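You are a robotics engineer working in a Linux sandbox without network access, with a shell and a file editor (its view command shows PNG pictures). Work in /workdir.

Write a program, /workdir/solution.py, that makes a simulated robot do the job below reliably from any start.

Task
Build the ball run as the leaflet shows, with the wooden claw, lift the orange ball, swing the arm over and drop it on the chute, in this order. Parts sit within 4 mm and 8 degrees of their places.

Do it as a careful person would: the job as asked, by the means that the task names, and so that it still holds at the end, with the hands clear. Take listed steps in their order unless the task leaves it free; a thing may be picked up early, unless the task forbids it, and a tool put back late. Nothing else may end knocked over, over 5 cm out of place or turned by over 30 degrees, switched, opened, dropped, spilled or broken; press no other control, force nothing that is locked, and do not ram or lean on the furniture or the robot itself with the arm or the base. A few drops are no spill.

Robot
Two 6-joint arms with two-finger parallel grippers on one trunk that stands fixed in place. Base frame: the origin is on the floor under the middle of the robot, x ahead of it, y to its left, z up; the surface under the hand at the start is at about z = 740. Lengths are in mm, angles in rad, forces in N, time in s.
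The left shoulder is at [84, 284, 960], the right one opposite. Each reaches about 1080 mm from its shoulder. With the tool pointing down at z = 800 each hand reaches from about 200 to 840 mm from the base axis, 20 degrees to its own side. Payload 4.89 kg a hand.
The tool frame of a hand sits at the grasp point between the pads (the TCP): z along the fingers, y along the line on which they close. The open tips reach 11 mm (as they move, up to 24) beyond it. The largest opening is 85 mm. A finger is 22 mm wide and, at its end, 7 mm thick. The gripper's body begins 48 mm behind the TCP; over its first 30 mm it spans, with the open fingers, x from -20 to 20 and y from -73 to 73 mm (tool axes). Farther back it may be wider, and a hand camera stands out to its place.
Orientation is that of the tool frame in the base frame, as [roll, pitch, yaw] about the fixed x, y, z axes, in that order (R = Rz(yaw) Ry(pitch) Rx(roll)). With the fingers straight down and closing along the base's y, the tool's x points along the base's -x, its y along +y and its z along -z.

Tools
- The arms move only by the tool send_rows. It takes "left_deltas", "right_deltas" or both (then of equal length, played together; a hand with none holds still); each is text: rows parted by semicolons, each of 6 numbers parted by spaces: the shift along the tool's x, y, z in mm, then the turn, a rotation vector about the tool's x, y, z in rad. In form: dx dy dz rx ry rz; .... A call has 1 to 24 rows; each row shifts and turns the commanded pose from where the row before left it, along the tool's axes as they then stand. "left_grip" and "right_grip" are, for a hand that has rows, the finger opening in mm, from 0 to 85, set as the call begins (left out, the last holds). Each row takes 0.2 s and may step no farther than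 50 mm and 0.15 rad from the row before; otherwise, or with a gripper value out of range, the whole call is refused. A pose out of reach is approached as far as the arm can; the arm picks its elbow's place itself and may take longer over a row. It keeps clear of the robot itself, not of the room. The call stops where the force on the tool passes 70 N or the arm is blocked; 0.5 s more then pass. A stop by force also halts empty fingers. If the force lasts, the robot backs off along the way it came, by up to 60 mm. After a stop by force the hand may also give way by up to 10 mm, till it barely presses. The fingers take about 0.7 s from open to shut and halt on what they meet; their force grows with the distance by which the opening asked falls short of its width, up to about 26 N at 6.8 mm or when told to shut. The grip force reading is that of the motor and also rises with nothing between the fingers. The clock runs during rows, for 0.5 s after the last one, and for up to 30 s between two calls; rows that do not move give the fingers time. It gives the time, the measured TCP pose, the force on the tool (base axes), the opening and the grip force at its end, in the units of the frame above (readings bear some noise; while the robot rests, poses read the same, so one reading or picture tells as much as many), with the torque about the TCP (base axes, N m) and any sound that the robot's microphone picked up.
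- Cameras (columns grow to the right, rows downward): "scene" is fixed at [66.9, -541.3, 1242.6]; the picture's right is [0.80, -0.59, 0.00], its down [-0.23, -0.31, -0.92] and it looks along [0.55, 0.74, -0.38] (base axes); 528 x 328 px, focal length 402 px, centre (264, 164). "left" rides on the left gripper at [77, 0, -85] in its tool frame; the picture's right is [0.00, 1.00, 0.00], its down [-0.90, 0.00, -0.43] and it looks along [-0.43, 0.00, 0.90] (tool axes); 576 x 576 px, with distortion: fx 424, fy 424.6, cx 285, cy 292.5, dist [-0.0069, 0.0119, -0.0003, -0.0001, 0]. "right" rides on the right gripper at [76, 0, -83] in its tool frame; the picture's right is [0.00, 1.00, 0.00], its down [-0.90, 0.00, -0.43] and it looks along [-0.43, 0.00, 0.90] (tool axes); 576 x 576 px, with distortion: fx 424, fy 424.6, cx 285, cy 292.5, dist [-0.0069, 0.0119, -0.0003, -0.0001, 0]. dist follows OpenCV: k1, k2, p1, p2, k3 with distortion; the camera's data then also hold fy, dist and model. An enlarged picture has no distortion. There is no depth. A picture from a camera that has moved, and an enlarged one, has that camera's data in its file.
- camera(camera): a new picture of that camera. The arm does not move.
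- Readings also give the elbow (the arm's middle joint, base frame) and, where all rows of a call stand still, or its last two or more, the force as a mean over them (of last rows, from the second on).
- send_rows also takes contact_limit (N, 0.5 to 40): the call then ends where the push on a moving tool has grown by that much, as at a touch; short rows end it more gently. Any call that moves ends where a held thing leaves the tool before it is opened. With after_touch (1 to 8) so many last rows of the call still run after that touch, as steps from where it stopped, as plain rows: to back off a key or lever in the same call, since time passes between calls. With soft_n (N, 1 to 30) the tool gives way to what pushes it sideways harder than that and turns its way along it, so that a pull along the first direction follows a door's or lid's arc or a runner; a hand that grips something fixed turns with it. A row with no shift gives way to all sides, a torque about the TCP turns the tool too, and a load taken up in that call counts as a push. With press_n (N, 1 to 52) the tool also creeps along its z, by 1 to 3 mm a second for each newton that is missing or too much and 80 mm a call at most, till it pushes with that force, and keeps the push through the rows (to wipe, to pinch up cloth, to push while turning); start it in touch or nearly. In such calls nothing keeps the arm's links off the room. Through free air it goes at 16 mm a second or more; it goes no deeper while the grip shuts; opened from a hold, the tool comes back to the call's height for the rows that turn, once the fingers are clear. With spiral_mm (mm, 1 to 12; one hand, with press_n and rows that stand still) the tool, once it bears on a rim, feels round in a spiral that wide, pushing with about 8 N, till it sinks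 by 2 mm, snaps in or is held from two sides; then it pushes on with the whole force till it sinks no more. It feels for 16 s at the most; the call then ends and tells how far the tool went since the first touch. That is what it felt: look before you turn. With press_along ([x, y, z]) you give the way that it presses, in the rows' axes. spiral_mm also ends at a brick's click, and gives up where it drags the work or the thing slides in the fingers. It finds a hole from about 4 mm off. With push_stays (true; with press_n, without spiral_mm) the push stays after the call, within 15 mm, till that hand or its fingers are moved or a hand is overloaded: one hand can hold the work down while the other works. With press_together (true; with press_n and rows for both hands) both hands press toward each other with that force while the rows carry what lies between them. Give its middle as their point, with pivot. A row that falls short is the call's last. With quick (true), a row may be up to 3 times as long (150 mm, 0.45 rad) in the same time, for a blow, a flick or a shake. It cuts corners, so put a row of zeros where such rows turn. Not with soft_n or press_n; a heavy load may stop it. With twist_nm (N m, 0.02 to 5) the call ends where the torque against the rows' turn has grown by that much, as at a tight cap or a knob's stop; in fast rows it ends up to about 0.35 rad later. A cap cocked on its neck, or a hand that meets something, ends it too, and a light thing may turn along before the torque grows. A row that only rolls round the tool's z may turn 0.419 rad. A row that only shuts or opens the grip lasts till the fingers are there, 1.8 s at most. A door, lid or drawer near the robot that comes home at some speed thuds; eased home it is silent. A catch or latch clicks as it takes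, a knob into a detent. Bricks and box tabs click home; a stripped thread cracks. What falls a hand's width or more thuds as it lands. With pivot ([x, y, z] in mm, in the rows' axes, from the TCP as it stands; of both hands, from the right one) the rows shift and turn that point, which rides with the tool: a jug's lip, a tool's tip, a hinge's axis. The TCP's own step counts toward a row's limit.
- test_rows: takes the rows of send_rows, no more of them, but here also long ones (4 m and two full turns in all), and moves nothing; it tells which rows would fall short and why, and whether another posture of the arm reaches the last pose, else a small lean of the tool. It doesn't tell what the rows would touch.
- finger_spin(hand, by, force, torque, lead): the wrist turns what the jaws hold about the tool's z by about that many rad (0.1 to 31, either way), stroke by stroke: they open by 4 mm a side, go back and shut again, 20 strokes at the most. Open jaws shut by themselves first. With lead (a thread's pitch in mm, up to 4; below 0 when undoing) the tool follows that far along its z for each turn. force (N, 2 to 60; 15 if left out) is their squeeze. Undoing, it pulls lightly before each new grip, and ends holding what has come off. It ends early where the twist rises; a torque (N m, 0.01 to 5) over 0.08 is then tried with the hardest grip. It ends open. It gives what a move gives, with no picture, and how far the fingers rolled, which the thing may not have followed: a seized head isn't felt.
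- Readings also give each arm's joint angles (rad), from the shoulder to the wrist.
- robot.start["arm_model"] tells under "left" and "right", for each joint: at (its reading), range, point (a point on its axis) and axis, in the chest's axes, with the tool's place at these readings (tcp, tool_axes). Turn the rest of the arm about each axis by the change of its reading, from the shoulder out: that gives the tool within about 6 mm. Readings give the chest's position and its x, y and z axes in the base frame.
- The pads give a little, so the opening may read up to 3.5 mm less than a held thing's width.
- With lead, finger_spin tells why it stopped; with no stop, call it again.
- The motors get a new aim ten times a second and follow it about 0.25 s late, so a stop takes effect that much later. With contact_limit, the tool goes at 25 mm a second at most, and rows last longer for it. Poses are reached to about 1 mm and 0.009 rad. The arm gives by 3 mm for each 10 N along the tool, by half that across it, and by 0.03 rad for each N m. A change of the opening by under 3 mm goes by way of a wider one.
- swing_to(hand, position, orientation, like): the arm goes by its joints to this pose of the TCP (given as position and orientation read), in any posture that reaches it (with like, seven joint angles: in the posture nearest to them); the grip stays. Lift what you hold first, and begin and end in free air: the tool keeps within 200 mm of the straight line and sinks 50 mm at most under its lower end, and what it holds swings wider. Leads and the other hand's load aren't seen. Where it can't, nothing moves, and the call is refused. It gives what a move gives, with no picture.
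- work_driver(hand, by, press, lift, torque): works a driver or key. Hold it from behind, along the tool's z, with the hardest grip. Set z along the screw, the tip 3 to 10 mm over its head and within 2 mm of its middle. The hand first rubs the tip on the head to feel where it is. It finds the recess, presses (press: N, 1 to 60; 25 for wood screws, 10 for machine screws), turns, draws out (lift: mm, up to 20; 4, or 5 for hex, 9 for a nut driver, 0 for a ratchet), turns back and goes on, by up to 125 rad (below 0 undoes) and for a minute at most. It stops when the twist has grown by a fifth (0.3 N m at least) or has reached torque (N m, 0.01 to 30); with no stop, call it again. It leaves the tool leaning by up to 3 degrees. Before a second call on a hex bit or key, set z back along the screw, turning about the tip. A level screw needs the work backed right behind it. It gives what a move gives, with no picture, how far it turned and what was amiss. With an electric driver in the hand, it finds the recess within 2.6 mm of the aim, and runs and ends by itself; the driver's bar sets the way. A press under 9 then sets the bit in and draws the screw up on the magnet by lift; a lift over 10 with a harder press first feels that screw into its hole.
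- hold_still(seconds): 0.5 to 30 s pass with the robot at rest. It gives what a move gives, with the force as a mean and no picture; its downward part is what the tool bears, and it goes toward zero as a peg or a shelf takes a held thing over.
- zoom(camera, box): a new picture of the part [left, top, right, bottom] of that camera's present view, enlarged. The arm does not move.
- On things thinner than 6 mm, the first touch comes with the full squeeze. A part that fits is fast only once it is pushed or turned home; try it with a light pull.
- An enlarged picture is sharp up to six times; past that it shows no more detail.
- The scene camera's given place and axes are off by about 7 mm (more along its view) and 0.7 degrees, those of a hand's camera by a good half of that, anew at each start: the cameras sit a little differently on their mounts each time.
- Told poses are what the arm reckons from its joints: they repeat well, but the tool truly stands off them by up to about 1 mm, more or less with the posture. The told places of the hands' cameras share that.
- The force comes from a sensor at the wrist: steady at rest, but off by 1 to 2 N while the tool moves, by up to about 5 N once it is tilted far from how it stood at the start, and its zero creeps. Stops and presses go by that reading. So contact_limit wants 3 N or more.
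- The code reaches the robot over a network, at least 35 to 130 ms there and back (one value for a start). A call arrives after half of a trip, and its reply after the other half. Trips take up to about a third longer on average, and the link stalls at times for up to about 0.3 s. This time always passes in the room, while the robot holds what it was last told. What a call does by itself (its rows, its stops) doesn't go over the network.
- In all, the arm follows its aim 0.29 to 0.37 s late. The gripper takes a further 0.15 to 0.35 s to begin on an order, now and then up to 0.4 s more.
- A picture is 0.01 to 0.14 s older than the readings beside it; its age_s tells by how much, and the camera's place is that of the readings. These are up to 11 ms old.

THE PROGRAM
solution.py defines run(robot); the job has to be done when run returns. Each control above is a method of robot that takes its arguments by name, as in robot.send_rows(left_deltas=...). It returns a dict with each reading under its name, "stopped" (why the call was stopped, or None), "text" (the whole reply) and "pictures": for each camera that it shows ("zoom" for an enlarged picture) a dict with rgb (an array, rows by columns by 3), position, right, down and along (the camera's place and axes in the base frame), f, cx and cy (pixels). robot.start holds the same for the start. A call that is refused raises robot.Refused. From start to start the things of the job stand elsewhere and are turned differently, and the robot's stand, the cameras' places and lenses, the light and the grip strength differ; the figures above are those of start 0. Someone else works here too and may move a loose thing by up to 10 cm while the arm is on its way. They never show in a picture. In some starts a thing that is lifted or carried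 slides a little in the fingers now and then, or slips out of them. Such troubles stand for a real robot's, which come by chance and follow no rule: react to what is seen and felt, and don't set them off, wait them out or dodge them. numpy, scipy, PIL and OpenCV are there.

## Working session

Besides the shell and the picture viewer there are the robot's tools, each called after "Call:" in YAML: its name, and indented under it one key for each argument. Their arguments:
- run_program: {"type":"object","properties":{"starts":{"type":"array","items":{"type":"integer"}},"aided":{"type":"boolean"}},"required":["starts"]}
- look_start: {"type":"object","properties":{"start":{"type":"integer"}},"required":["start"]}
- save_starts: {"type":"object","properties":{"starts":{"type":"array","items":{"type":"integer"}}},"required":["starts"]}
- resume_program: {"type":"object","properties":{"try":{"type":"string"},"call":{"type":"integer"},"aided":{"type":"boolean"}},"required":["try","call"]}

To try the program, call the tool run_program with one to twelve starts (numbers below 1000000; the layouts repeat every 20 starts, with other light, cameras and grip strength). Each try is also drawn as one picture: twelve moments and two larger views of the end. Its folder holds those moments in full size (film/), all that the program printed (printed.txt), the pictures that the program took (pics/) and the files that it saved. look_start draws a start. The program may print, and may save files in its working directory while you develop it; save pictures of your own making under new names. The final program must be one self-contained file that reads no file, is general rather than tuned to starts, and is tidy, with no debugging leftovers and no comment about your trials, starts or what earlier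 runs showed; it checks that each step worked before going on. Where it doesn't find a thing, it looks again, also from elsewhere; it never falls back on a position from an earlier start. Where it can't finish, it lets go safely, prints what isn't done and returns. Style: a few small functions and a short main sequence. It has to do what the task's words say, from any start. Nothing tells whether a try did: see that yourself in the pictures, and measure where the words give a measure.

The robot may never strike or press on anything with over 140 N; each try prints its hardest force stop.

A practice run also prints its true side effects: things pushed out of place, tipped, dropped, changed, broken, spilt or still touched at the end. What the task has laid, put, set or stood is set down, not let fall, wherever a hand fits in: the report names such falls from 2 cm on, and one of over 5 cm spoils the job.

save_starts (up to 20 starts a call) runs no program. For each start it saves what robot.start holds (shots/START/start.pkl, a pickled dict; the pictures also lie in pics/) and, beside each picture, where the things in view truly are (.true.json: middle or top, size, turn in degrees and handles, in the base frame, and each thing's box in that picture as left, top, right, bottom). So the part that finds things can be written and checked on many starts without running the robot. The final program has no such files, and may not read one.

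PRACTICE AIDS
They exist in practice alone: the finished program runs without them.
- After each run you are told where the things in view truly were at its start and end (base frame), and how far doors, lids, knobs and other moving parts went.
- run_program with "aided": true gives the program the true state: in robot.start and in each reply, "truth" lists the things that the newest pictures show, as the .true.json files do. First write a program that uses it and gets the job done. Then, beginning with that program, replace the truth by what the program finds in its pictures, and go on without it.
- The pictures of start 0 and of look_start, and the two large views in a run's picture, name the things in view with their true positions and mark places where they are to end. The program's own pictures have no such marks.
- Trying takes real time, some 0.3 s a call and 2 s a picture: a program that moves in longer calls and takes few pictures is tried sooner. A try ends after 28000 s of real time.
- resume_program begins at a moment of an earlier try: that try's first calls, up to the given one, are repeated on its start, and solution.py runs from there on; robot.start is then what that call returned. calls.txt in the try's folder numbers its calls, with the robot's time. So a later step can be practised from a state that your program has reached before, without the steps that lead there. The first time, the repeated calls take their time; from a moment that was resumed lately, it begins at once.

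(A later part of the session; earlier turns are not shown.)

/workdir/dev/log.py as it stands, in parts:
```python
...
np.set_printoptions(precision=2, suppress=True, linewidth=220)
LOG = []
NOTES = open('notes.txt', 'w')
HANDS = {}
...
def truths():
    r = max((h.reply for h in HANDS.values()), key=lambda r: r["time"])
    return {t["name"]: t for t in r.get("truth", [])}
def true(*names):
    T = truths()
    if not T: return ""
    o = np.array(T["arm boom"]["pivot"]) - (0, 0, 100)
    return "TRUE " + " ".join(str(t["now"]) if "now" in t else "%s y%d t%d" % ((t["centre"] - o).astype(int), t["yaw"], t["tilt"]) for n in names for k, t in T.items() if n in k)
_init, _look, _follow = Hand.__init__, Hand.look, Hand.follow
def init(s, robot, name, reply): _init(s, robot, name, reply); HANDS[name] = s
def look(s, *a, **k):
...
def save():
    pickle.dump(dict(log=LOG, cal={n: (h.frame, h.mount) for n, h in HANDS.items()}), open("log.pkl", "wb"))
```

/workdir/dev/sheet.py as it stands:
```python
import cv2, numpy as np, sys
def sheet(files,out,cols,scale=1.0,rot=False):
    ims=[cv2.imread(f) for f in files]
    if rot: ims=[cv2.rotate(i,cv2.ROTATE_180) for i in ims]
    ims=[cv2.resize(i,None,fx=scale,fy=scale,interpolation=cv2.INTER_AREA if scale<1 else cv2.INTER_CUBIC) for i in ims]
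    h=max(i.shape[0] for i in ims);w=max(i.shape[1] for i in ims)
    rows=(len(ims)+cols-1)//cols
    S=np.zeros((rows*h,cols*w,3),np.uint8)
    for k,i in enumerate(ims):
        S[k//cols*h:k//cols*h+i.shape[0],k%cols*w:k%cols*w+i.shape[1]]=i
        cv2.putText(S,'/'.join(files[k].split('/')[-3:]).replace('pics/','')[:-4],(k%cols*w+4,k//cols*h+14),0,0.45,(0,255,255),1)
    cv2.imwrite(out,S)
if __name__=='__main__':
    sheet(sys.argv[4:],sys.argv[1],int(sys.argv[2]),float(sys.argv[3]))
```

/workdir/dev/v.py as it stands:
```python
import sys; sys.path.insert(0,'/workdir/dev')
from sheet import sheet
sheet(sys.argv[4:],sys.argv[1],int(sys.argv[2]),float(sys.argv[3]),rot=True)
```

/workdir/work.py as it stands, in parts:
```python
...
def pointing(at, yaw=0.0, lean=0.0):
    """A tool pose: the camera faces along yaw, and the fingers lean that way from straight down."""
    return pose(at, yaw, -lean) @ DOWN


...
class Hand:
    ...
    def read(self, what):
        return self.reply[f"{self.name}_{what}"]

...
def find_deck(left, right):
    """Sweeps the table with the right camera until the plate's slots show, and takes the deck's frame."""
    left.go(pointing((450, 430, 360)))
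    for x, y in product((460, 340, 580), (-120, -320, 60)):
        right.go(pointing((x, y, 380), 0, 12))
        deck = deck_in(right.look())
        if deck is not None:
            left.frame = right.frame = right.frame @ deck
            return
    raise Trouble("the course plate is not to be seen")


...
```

Call:
run_program:
  starts: [21]
  aided: true

```text
start 21: the program crashed; ended at 11 s after 7 calls; force stops 0; side effects: none; picture: runs/008_start21/film.png
truly, at the start (base frame, mm): tall trestle middle [680.0, -355.0, 802.0], turned 0.0 degrees; middle trestle middle [680.0, -410.0, 797.0], turned 0.0 degrees; short trestle middle [680.0, -300.0, 793.0], turned 0.0 degrees; long card chute middle [680.0, -173.0, 773.0], turned 87.0 degrees; cloth tape roll middle [565.0, 15.0, 772.0], turned -163.0 degrees; green backstop middle [680.0, -465.0, 803.0], turned 0.0 degrees; wooden claw middle [698.0, 50.0, 910.0], turned to 0.0 degrees (shut 0.0, open 22.0); orange ball middle [665.0, 80.0, 804.0], turned 90.0 degrees; claw finger middle [683.0, 98.0, 910.0], turned to 0.0 degrees (shut 0.0, open 22.0); arm boom middle [795.0, 80.0, 905.0], turned to 34.8 degrees (shut 0.0, open 35.0)
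truly, at the end (base frame, mm): tall trestle middle [680.0, -355.0, 802.0], turned 0.0 degrees; middle trestle middle [680.0, -410.0, 797.0], turned 0.0 degrees; short trestle middle [680.0, -300.0, 793.0], turned 0.0 degrees; long card chute middle [680.0, -173.0, 773.0], turned 87.0 degrees; cloth tape roll middle [565.0, 15.0, 772.0], turned -163.0 degrees; green backstop middle [680.0, -465.0, 803.0], turned 0.0 degrees; wooden claw middle [698.0, 50.0, 910.0], turned to 0.0 degrees (shut 0.0, open 22.0); orange ball middle [665.0, 80.0, 804.0], turned 90.0 degrees
truly, parts that move: wooden claw turns from 0 (shut) to 22 (open) degrees: 0 at the start, 0 to 0 on the way, 0 at the end; claw finger turns from 0 (shut) to 22 (open) degrees: 0 at the start, 0 to 0 on the way, 0 at the end; arm boom turns from 0 (shut) to 35 (open) degrees: 34.8 at the start, 34.8 to 34.8 on the way, 34.8 at the end
Traceback (most recent call last):
  File "solution.py", line 318, in run
    try: main(robot)
         ~~~~^^^^^^^
  File "solution.py", line 282, in main
    find_deck(left, right); note(six(right.frame), truths()["arm boom"]["pivot"])
                                                   ~~~~~~~~^^^^^^^^^^^^
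KeyError: 'arm boom'
```

```bash
cd /workdir; R=$(ls -d runs/* | tail -1); ls $R; cat $R/notes.txt | cut -c1-170;  python3 dev/v.py /tmp/a.png 6 0.5 $(ls $R/pics/*zoom.png | head -22)
```

```text
calls.txt
film
film.png
log.pkl
notes.txt
pics
printed.txt
solution.py
3   . left [451.  430.  360.3] 85.2  {'arm_model': {'left': {'at': [0.50789, 0.1302, 0.0, 1.48056, 1.61251, 1.57062, 0.50841], 'range': [[-2.96706, 2.96706], [-1.65806, 1
```

View /tmp/a.png

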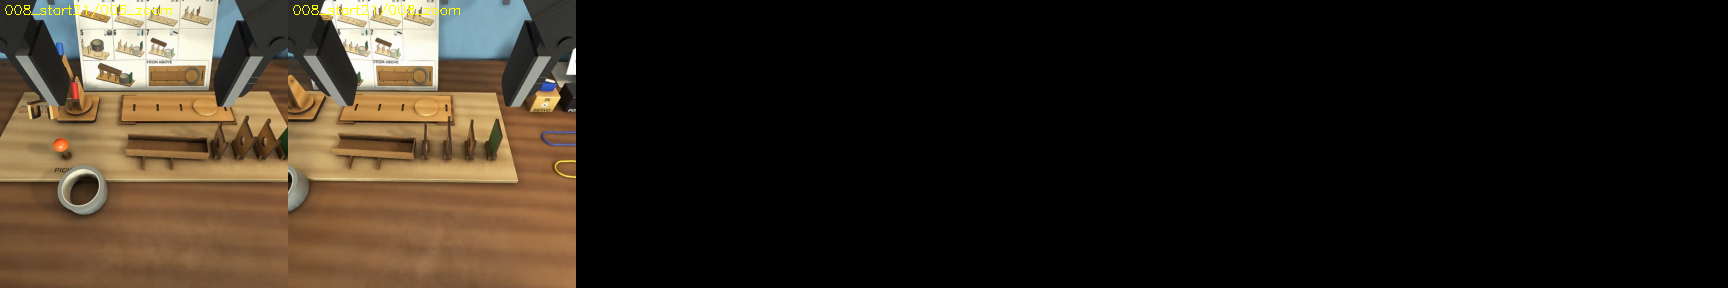

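```bash
cd /workdir; python3 - <<'E'
s=open('work.py').read()
s=s.replace("product((460, 340, 580), (-120, -320, 60))","product((480, 360, 580), (-130, -330, 60))").replace("pointing((x, y, 380), 0, 12)","pointing((x, y, 380), 0, 22)")
open('work.py','w').write(s)
s=open('dev/log.py').read()
s=s.replace('''o = np.array(T["arm boom"]["pivot"]) - (0, 0, 100)''','''o = ORIGIN[0]''')
s=s.replace("HANDS[name] = s",'''HANDS[name] = s; reply.pop("arm_model", 0); ORIGIN.extend(np.array(t["centre"]) + (170, 0, -50) for t in reply.get("truth", []) if t["name"] == "orange ball")''').replace("LOG = []","LOG = []\nORIGIN = []")
s=s.replace("dict(log=LOG,","dict(log=LOG, origin=ORIGIN,")
open('dev/log.py','w').write(s)
s=open('dev/t1.py').read()
s=s.replace('truths()["arm boom"]["pivot"]','ORIGIN[0]').replace("top - 5","top - 3").replace("grip=30","grip=20")
open('dev/t1.py','w').write(s)
E
cat work.py dev/log.py dev/t1.py > solution.py
```

```text
(no output)
```

Call:
run_program:
  starts: [21]
  aided: true

```text
start 21: the program ran to its end; ended at 191 s after 118 calls; force stops 0; side effects: none; picture: runs/009_start21/film.png
truly, at the start (base frame, mm): tall trestle middle [680.0, -355.0, 802.0], turned 0.0 degrees; middle trestle middle [680.0, -410.0, 797.0], turned 0.0 degrees; short trestle middle [680.0, -300.0, 793.0], turned 0.0 degrees; long card chute middle [680.0, -173.0, 773.0], turned 87.0 degrees; cloth tape roll middle [565.0, 15.0, 772.0], turned -163.0 degrees; green backstop middle [680.0, -465.0, 803.0], turned 0.0 degrees; wooden claw middle [698.0, 50.0, 910.0], turned to 0.0 degrees (shut 0.0, open 22.0); orange ball middle [665.0, 80.0, 804.0], turned 90.0 degrees; claw finger middle [683.0, 98.0, 910.0], turned to 0.0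 degrees (shut 0.0, open 22.0); arm boom middle [795.0, 80.0, 905.0], turned to 34.8 degrees (shut 0.0, open 35.0)
truly, at the end (base frame, mm): tall trestle middle [836.0, -84.0, 803.0], turned -1.0 degrees; middle trestle middle [836.0, -153.0, 798.0], turned 0.0 degrees; short trestle middle [837.0, -224.0, 793.0], turned 0.0 degrees; long card chute middle [680.0, -173.0, 773.0], turned 87.0 degrees; cloth tape roll middle [565.0, 15.0, 772.0], turned -163.0 degrees; green backstop middle [828.0, -325.0, 771.0], turned 5.0 degrees; wooden claw middle [698.0, 49.0, 909.0], turned to 0.4 degrees (shut 0.0, open 22.0); orange ball middle [665.0, 80.0, 804.0], turned 90.0 degrees; claw finger middle [682.0, 98.0, 908.0], turned to 0.4 degrees (shut 0.0, open 22.0); course plate middle [836.0, -209.0, 761.0], turned -90.0 degrees; arm boom middle [794.0, 80.0, 905.0], turned to 34.2 degrees (shut 0.0, open 35.0); purple t-shirt middle [1018.0, -450.0, 1085.0], its own corners (two of the hem, then the upper outer ends) [[1069.0, -461.0, 1052.0], [1063.0, -424.0, 1051.0], [991.0, -391.0, 1051.0], [1024.0, -561.0, 1057.0]], the middle of its top edge [970.0, -463.0, 1051.0], 17% lying open; arm deck middle [760.0, -120.0, 765.0], turned -90.0 degrees; arm turret middle [835.0, 80.0, 796.0], turned to 0.0 degrees (shut 0.0, open 90.0); ball run leaflet middle [1035.0, -120.0, 873.0], turned -90.0 degrees
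truly, parts that move: wooden claw turns from 0 (shut) to 22 (open) degrees: 0 at the start, 0 to 0.4 on the way, 0.4 at the end; claw finger turns from 0 (shut) to 22 (open) degrees: 0 at the start, 0 to 0.4 on the way, 0.4 at the end; arm boom turns from 0 (shut) to 35 (open) degrees: 34.8 at the start, 34.2 to 34.8 on the way, 34.2 at the end; arm turret turns from 0 (shut) to 90 (open) degrees: 0 at the start, 0 to 0 on the way, 0 at the end
```

```bash
cd /workdir; R=$(ls -d runs/* | tail -1); cat $R/notes.txt | cut -c1-170;  python3 dev/v.py /tmp/a.png 6 0.5 $(ls $R/pics/*zoom.png | head -24)
```

```text
7 [833.7  75.5 754.   -0.6   0.    0. ] [835.  80. 754.]
28 calib right 16 0.26 [-4.04 -0.78 -2.53 -0.21  0.5  -0.37] [836.82  78.02 753.57] -0.23
61 calib left 16 0.21 [ 1.08 -3.64 -2.54 -0.25 -0.6  -0.41] [835.86  78.51 755.43] -0.12
72 tall TRUE [-155 -435   48] y0 t0
77 grip 6.0 TRUE [-155 -436   49] y0 t1
78   up [-155.4 -435.2   72.6] 6.0 TRUE [-155 -436   73] y0 t1
80   out [ -80.3 -434.7   73.2] 6.0 TRUE [ -80 -435   73] y0 t1
81   out [ -75.7 -434.8  118.4] 6.0 TRUE [ -76 -436  119] y0 t0
85   over [   0.2 -164.9  118.1] 6.0 TRUE [   1 -166  118] y0 t0
86   above [  -0.4 -165.2   62.4] 6.0 TRUE [   0 -166   62] y0 t0
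90   . right [  -3.  -165.3   91.3] 6.0 the force on the tool changed by as much as was asked; the c 
90   touch [  -0.5 -165.2   57.5] 6.0 TRUE [   0 -166   58] y0 t1
96   . right [  -4.7 -162.5   82.8] 6.0 it sank and bears again, or is held from two sides; the comm {'the right tool went since the first touch': [-1.7, 2.5, -8.6]}
96   spiral [  -1.9 -162.5   49. ] 6.0 TRUE [  -1 -164   49] y-1 t0
99  end TRUE [  -1 -164   49] y-1 t0 [   0 -289    7] y-90 t0
104 middle TRUE [-155 -490   43] y0 t0
109 grip 6.0 TRUE [-155 -491   43] y0 t1
110   up [-153.7 -489.6   68.9] 6.0 TRUE [-154 -490   69] y0 t1
112   out [ -79.1 -489.4   68.6] 6.0 TRUE [ -79 -491   68] y0 t0
113   out [ -74.8 -489.9  114. ] 6.0 TRUE [ -75 -491  114] y0 t0
117   over [   0.5 -235.   115.5] 6.0 TRUE [   1 -236  115] y0 t1
122   above [   0.2 -235.5   58.1] 6.0 TRUE [   1 -237   58] y0 t0
126   . right [  -3.3 -234.5   80.5] 6.0 the force on the tool changed by as much as was asked; the c 
126   touch [   0.6 -234.4   52.5] 6.0 TRUE [   1 -236   52] y0 t0
131   . right [  -3.9 -232.    71.8] 6.0 it sank and bears again, or is held from two sides; the comm {'the right tool went since the first touch': [-0.4, 2.7, -8.5]}
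131   spiral [   0.1 -231.9   43.8] 6.0 TRUE [   1 -233   44] y0 t0
135  end TRUE [   1 -233   44] y0 t0 [   1 -289    7] y-90 t0
140 short TRUE [-155 -380   39] y0 t0
144 grip 6.0 TRUE [-155 -380   39] y0 t0
145   up [-154.9 -380.9   64.6] 6.0 TRUE [-155 -381   65] y0 t0
147   out [ -79.3 -380.    64.6] 6.0 TRUE [ -79 -380   65] y0 t1
148   out [ -74.2 -380.8  110.1] 6.0 TRUE [ -74 -381  110] y0 t0
150   over [  -0.5 -305.3  109.5] 6.0 TRUE [   0 -306  110] y0 t0
155   above [   0.7 -306.1   53.1] 6.0 TRUE [   1 -306   53] y0 t1
159   . right [  -2.7 -305.2   70.2] 6.0 the force on the tool changed by as much as was asked; the c 
159   touch [   0.6 -305.9   47.7] 6.0 TRUE [   1 -306   48] y0 t0
165   . right [  -2.2 -302.2   61.7] 6.0 it sank and bears again, or is held from two sides; the comm {'the right tool went since the first touch': [0.7, 3.0, -8.5]}
165   spiral [   1.1 -302.8   39.2] 6.0 TRUE [   2 -303   39] y0 t0
168  end TRUE [   2 -304   39] y0 t0 [   1 -289    7] y-90 t0
173 backstop TRUE [-155 -545   49] y0 t0
178 grip 6.0 TRUE [-155 -545   49] y0 t0
179   up [-154.8 -544.4   73.6] 6.0 TRUE [-155 -545   74] y0 t1
180   out [ -79.2 -545.2   73.2] 6.0 TRUE [ -79 -546   74] y0 t0
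182   out [ -75.  -545.2  119.2] 6.0 TRUE [ -75 -546  120] y0 t1
184   over [   1.1 -436.7  119.2] 0.0 TRUE [  -7 -405   17] y5 t90
185   . right [  -2.5 -436.4  165.4] 0.0 the held thing left the tool; the commanded pose is now the  
185 TROUBLE the right hand stopped in row 1 (right hand): the held thing left the tool; the commanded pose is now the measured one TRUE [  -7 -405   17] y5 t90
186 TRUE [  -7 -405   17] y5 t90
190  end TRUE [  -7 -405   17] y5 t90 [   1 -289    7] y-90 t0
191 TRUE [-155 -253   19] y87 t0 [-270  -65   18] y-163 t10 34.2
```

View /tmp/a.png

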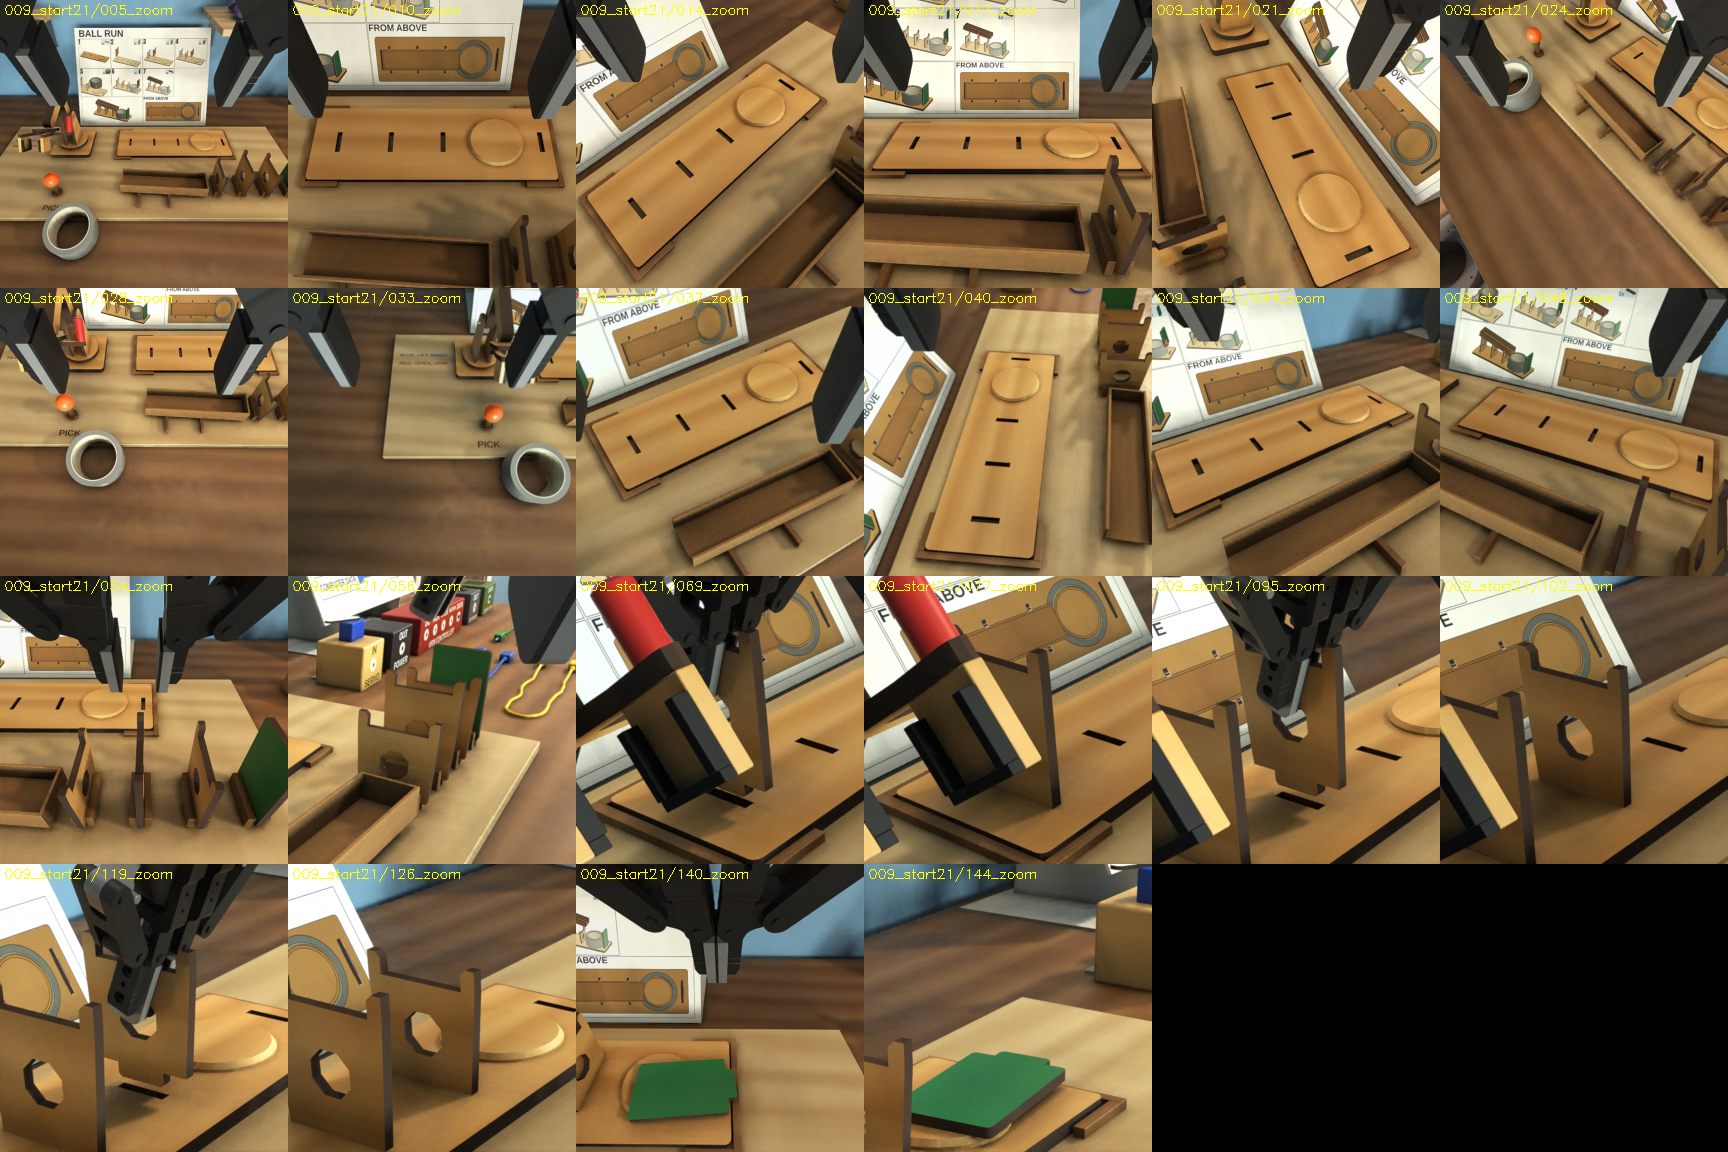

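```bash
cd /workdir && cat work.py && ls dev runs
```

```text
"""Builds the ball run of the leaflet, then drops the orange ball on its chute with the wooden claw.

Poses are 4x4 matrices, in mm and degrees. Once a hand has found the slots of the course plate, it works in
the deck's frame: the origin is on the deck under the crane's upright axis, x points away from the robot.
"""
from functools import cached_property
from itertools import permutations, product

import cv2
import numpy as np
from numpy.linalg import inv, norm
from scipy.optimize import least_squares
from scipy.spatial.transform import Rotation


class Trouble(Exception):
    """A step did not work."""


# ---------------------------------------------------------------- poses

def pose(at=(0, 0, 0), yaw=0.0, pitch=0.0, roll=0.0):
    matrix = np.eye(4)
    matrix[:3, :3] = Rotation.from_euler("ZYX", [yaw, pitch, roll], degrees=True).as_matrix()
    matrix[:3, 3] = at
    return matrix


def angles(matrix):
    return Rotation.from_matrix(matrix[:3, :3]).as_euler("ZYX", degrees=True)


def nudge(six):
    return pose(six[:3], *six[3:])


def apply(matrix, points):
    return np.asarray(points, float) @ matrix[:3, :3].T + matrix[:3, 3]


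def gap(a, b):
    """The distance and the angle between two poses."""
    return norm(a[:3, 3] - b[:3, 3]), np.degrees(Rotation.from_matrix(a[:3, :3].T @ b[:3, :3]).magnitude())


DOWN = np.diag([-1.0, 1.0, -1.0, 1.0])


def pointing(at, yaw=0.0, lean=0.0):
    """A tool pose: the camera faces along yaw, and the fingers lean that way from straight down."""
    return pose(at, yaw, -lean) @ DOWN


def raised(matrix, by):
    return pose((0, 0, by)) @ matrix


def backed(tool, by):
    return tool @ pose((0, 0, -by))


# ---------------------------------------------------------------- the kit

TABLE_IN_BASE = 740.0
TABLE, PLATE = -14.0, 9.0
SLOTS = np.array([(0, y, PLATE) for y in (-165, -235, -305, -436)])


# ---------------------------------------------------------------- pictures

CAMERA = np.array([[0, -0.9026, -0.4305, 77], [1, 0, 0, 0], [0, -0.4305, 0.9026, -84], [0, 0, 0, 1]])


class View:
    """A picture without distortion, with the pose of its camera."""

    def __init__(self, picture, hand):
        self.rgb = np.asarray(picture["rgb"], np.uint8)
        self.focal, self.centre = picture["f"], np.array([picture["cx"], picture["cy"]])
        self.told = pose(picture["position"])
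        self.told[:3, :3] = np.column_stack([picture[axis] for axis in ("right", "down", "along")])
        self.camera = inv(hand.frame) @ self.told @ hand.mount

    def project(self, points):
        local = apply(inv(self.camera), points)
        return local[..., :2] / np.maximum(local[..., 2:], 1) * self.focal + self.centre

    def on_level(self, pixels, z):
        """Where the pixels' rays meet the level z."""
        rays = np.insert((pixels - self.centre) / self.focal, 2, 1, axis=-1) @ self.camera[:3, :3].T
        return self.camera[:3, 3] + rays * (z - self.camera[2, 3]) / np.minimum(rays[..., 2:], -0.01)


def dark_slots(view):
    """The middles of all dark marks that have a slot's size at the plate's level."""
    grey = cv2.GaussianBlur(view.rgb.mean(axis=2).astype(np.float32), (0, 0), 0.6) + 1
    shade = grey / cv2.morphologyEx(grey, cv2.MORPH_CLOSE, np.ones((25, 25)))
    mask = cv2.resize(shade, None, fx=4, fy=4, interpolation=cv2.INTER_CUBIC) < 0.6
    middles = []
    for contour in cv2.findContours(mask.astype(np.uint8), cv2.RETR_LIST, cv2.CHAIN_APPROX_SIMPLE)[0]:
        outline = view.on_level((contour[:, 0] - 1.5) / 4, PLATE)[:, :2].astype(np.float32)
        width, length = sorted(cv2.minAreaRect(outline)[1])
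        moments = cv2.moments(cv2.convexHull(outline))
        if 4.5 < width < 10 and 26 < length < 37 and cv2.contourArea(outline) > 0.6 * width * length:
            middles.append((moments["m10"] / moments["m00"], moments["m01"] / moments["m00"], PLATE))
    return np.reshape(middles, (-1, 3))


def deck_in(view):
    """The deck's pose in the view's frame, or None unless all four slots show."""
    marks = dark_slots(view)
    for first, last in permutations(marks, 2):
        along = first - last
        deck = pose(first, np.degrees(np.arctan2(-along[0], along[1]))) @ pose(-SLOTS[0])
        misses = norm(apply(deck, SLOTS)[:, None] - marks, axis=2).min(axis=1)
        if abs(norm(along) - norm(SLOTS[0] - SLOTS[3])) < 14 and misses[:3].max() < 8:
            return deck
    return None


# ---------------------------------------------------------------- hands

class Hand:
    """One arm with its camera. Both hands share the dict that holds the robot's newest reply."""

    def __init__(self, robot, name, reply):
        self.robot, self.name, self.reply = robot, name, reply
        self.lens = robot.start["pictures"][name]
        self.frame = pose((0, 0, TABLE_IN_BASE - TABLE))
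        self.mount = np.eye(4)

    def read(self, what):
        return self.reply[f"{self.name}_{what}"]

    @property
    def tool(self):
        return inv(self.frame) @ pose(self.read("position"), *np.degrees(self.read("orientation"))[::-1])

    def rows(self, poses):
        steps = [inv(a) @ b for a, b in zip([self.tool, *poses], poses)]
        rows = [np.r_[step[:3, 3], Rotation.from_matrix(step[:3, :3]).as_rotvec()] for step in steps]
        return {f"{self.name}_deltas": "; ".join(" ".join(f"{value:.5f}" for value in row) for row in rows)}

    def follow(self, poses, grip=None, **options):
        """Moves through the poses. Tells whether a touch that was asked for ended the move."""
        fingers = {} if grip is None else {f"{self.name}_grip": grip}
        for first in range(0, len(poses), 24):
            self.reply.update(self.robot.send_rows(**self.rows(poses[first:first + 24]), **fingers, **options))
            if self.reply["stopped"] and not options:
                raise Trouble(f"the {self.name} hand {self.reply['stopped']}")
            if self.reply["stopped"]:
                return True
        return False

    def line(self, goal, step):
        """An eased straight way to the goal that never winds the wrist past half a turn."""
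        start, end = (np.r_[tool[:3, 3], angles(tool @ DOWN)] for tool in (self.tool, goal))
        length = max(norm((end - start)[:3]) / step, np.abs(end - start)[3:].sum() / 8)
        shares = np.linspace(0, np.pi, int(length * np.pi / 2) + 2)[1:]
        return [nudge(start + (end - start) * (1 - np.cos(share)) / 2) @ DOWN for share in shares]

    def go(self, goal, grip=None, step=48):
        self.follow(self.line(goal, step), grip)
        distance, angle = gap(self.tool, goal)
        if distance > 10 or angle > 4:
            raise Trouble(f"the {self.name} hand fell {distance:.0f} mm and {angle:.0f} degrees short")

    def settle(self, goal, step=20):
        """Goes to the goal and takes out what the joints' friction leaves over."""
        self.go(goal, step=step)
        for _ in range(3):
            distance, angle = gap(self.tool, goal)
            if distance > 0.6 or angle > 0.4:
                self.follow([goal] * 2)

    def touch(self, goal, force=5.0, step=5):
        """Goes slowly toward the goal. Tells whether it met something on the way."""
        return self.follow(self.line(goal, step), contact_limit=force)

    def grip(self, opening):
        self.follow([self.tool] * 3, opening)
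        return self.read("opening")

    def look(self, at=None, size=None):
        """The hand camera's whole view, or the enlarged part that spans size round a point."""
        self.reply.update(self.robot.hold_still(seconds=0.5))
        side = len(self.lens["rgb"])
        middle, half = np.full(2, side / 2), side / 2
        if at is not None:
            local = apply(inv(self.tool @ CAMERA @ self.mount), at)
            scale = self.lens["f"] / max(local[2], 1)
            half = np.clip(size / 2 * scale, side / 12, half)
            middle = np.clip(local[:2] * scale + (self.lens["cx"], self.lens["cy"]), half, side - half)
        box = [int(edge) for edge in (*middle - half, *middle + half)]
        return View(self.robot.zoom(camera=self.name, box=box)["pictures"]["zoom"], self)


# ---------------------------------------------------------------- finding the deck

REST = {"left": pointing((-230, 190, 330), -20, 10), "right": pointing((-280, -560, 300), 20, 15)}
PLATE_VIEWS = {
    "right": [pointing((-120, -290, 260)), pointing((-90, -240, 250), -45, 8),
              pointing((-190, -290, 180), 0, 32), pointing((-90, -380, 240), 70, 12)],
    "left": [pointing((-190, -150, 260), -30), pointing((-70, -130, 280), -85, 15),
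             pointing((-190, -200, 210), -35, 35), pointing((-220, -330, 220), 25, 25)]}


def find_deck(left, right):
    """Sweeps the table with the right camera until the plate's slots show, and takes the deck's frame."""
    left.go(pointing((450, 430, 360)))
    for x, y in product((480, 360, 580), (-130, -330, 60)):
        right.go(pointing((x, y, 380), 0, 22))
        deck = deck_in(right.look())
        if deck is not None:
            left.frame = right.frame = right.frame @ deck
            return
    raise Trouble("the course plate is not to be seen")


def calibrate(hand):
    """Fits the deck's frame, and how the camera sits on the hand, to the slots as seen from several sides."""
    sightings = []
    for tool in PLATE_VIEWS[hand.name]:
        hand.go(tool)
        view = hand.look(SLOTS.mean(axis=0), 380)
        sightings += [(view, slot, view.project(mark)) for slot, mark in product(SLOTS, dark_slots(view))
                      if norm(slot - mark) < 30]

    def misses(fit):
        for view, _, _ in sightings:
            view.camera = inv(hand.frame @ pose(fit[6:9], fit[9])) @ view.told @ nudge(fit[:6])
        pixels = [view.project(slot) - pixel for view, slot, pixel in sightings]
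        return np.r_[np.ravel(pixels), fit[:3] / 15, fit[3:6] / 1.5, fit[8] / 6]

    fit = least_squares(misses, np.zeros(10), loss="soft_l1", f_scale=0.6)
    if len(sightings) < 10 or np.median(np.abs(fit.fun)) > 1:
        raise Trouble(f"the {hand.name} camera does not see the slots clearly")
    hand.frame, hand.mount = hand.frame @ pose(fit.x[6:9], fit.x[9]), nudge(fit.x[:6])
    note("calib", hand.name, len(sightings), np.std(fit.fun), fit.x[:6], hand.frame[:3, 3], angles(hand.frame)[0])
dev:
base.py
c1.py
e1.py
e2.py
e3.py
e4.py
geo.py
k2.py
kin.py
log.py
m1.py
m2.py
m3.py
m4.py
sheet.py
t1.py
v.py

runs:
002_start9
003_start0
004_start0
005_start0
006_start0
007_start21
007_start27
008_start21
009_start21
```

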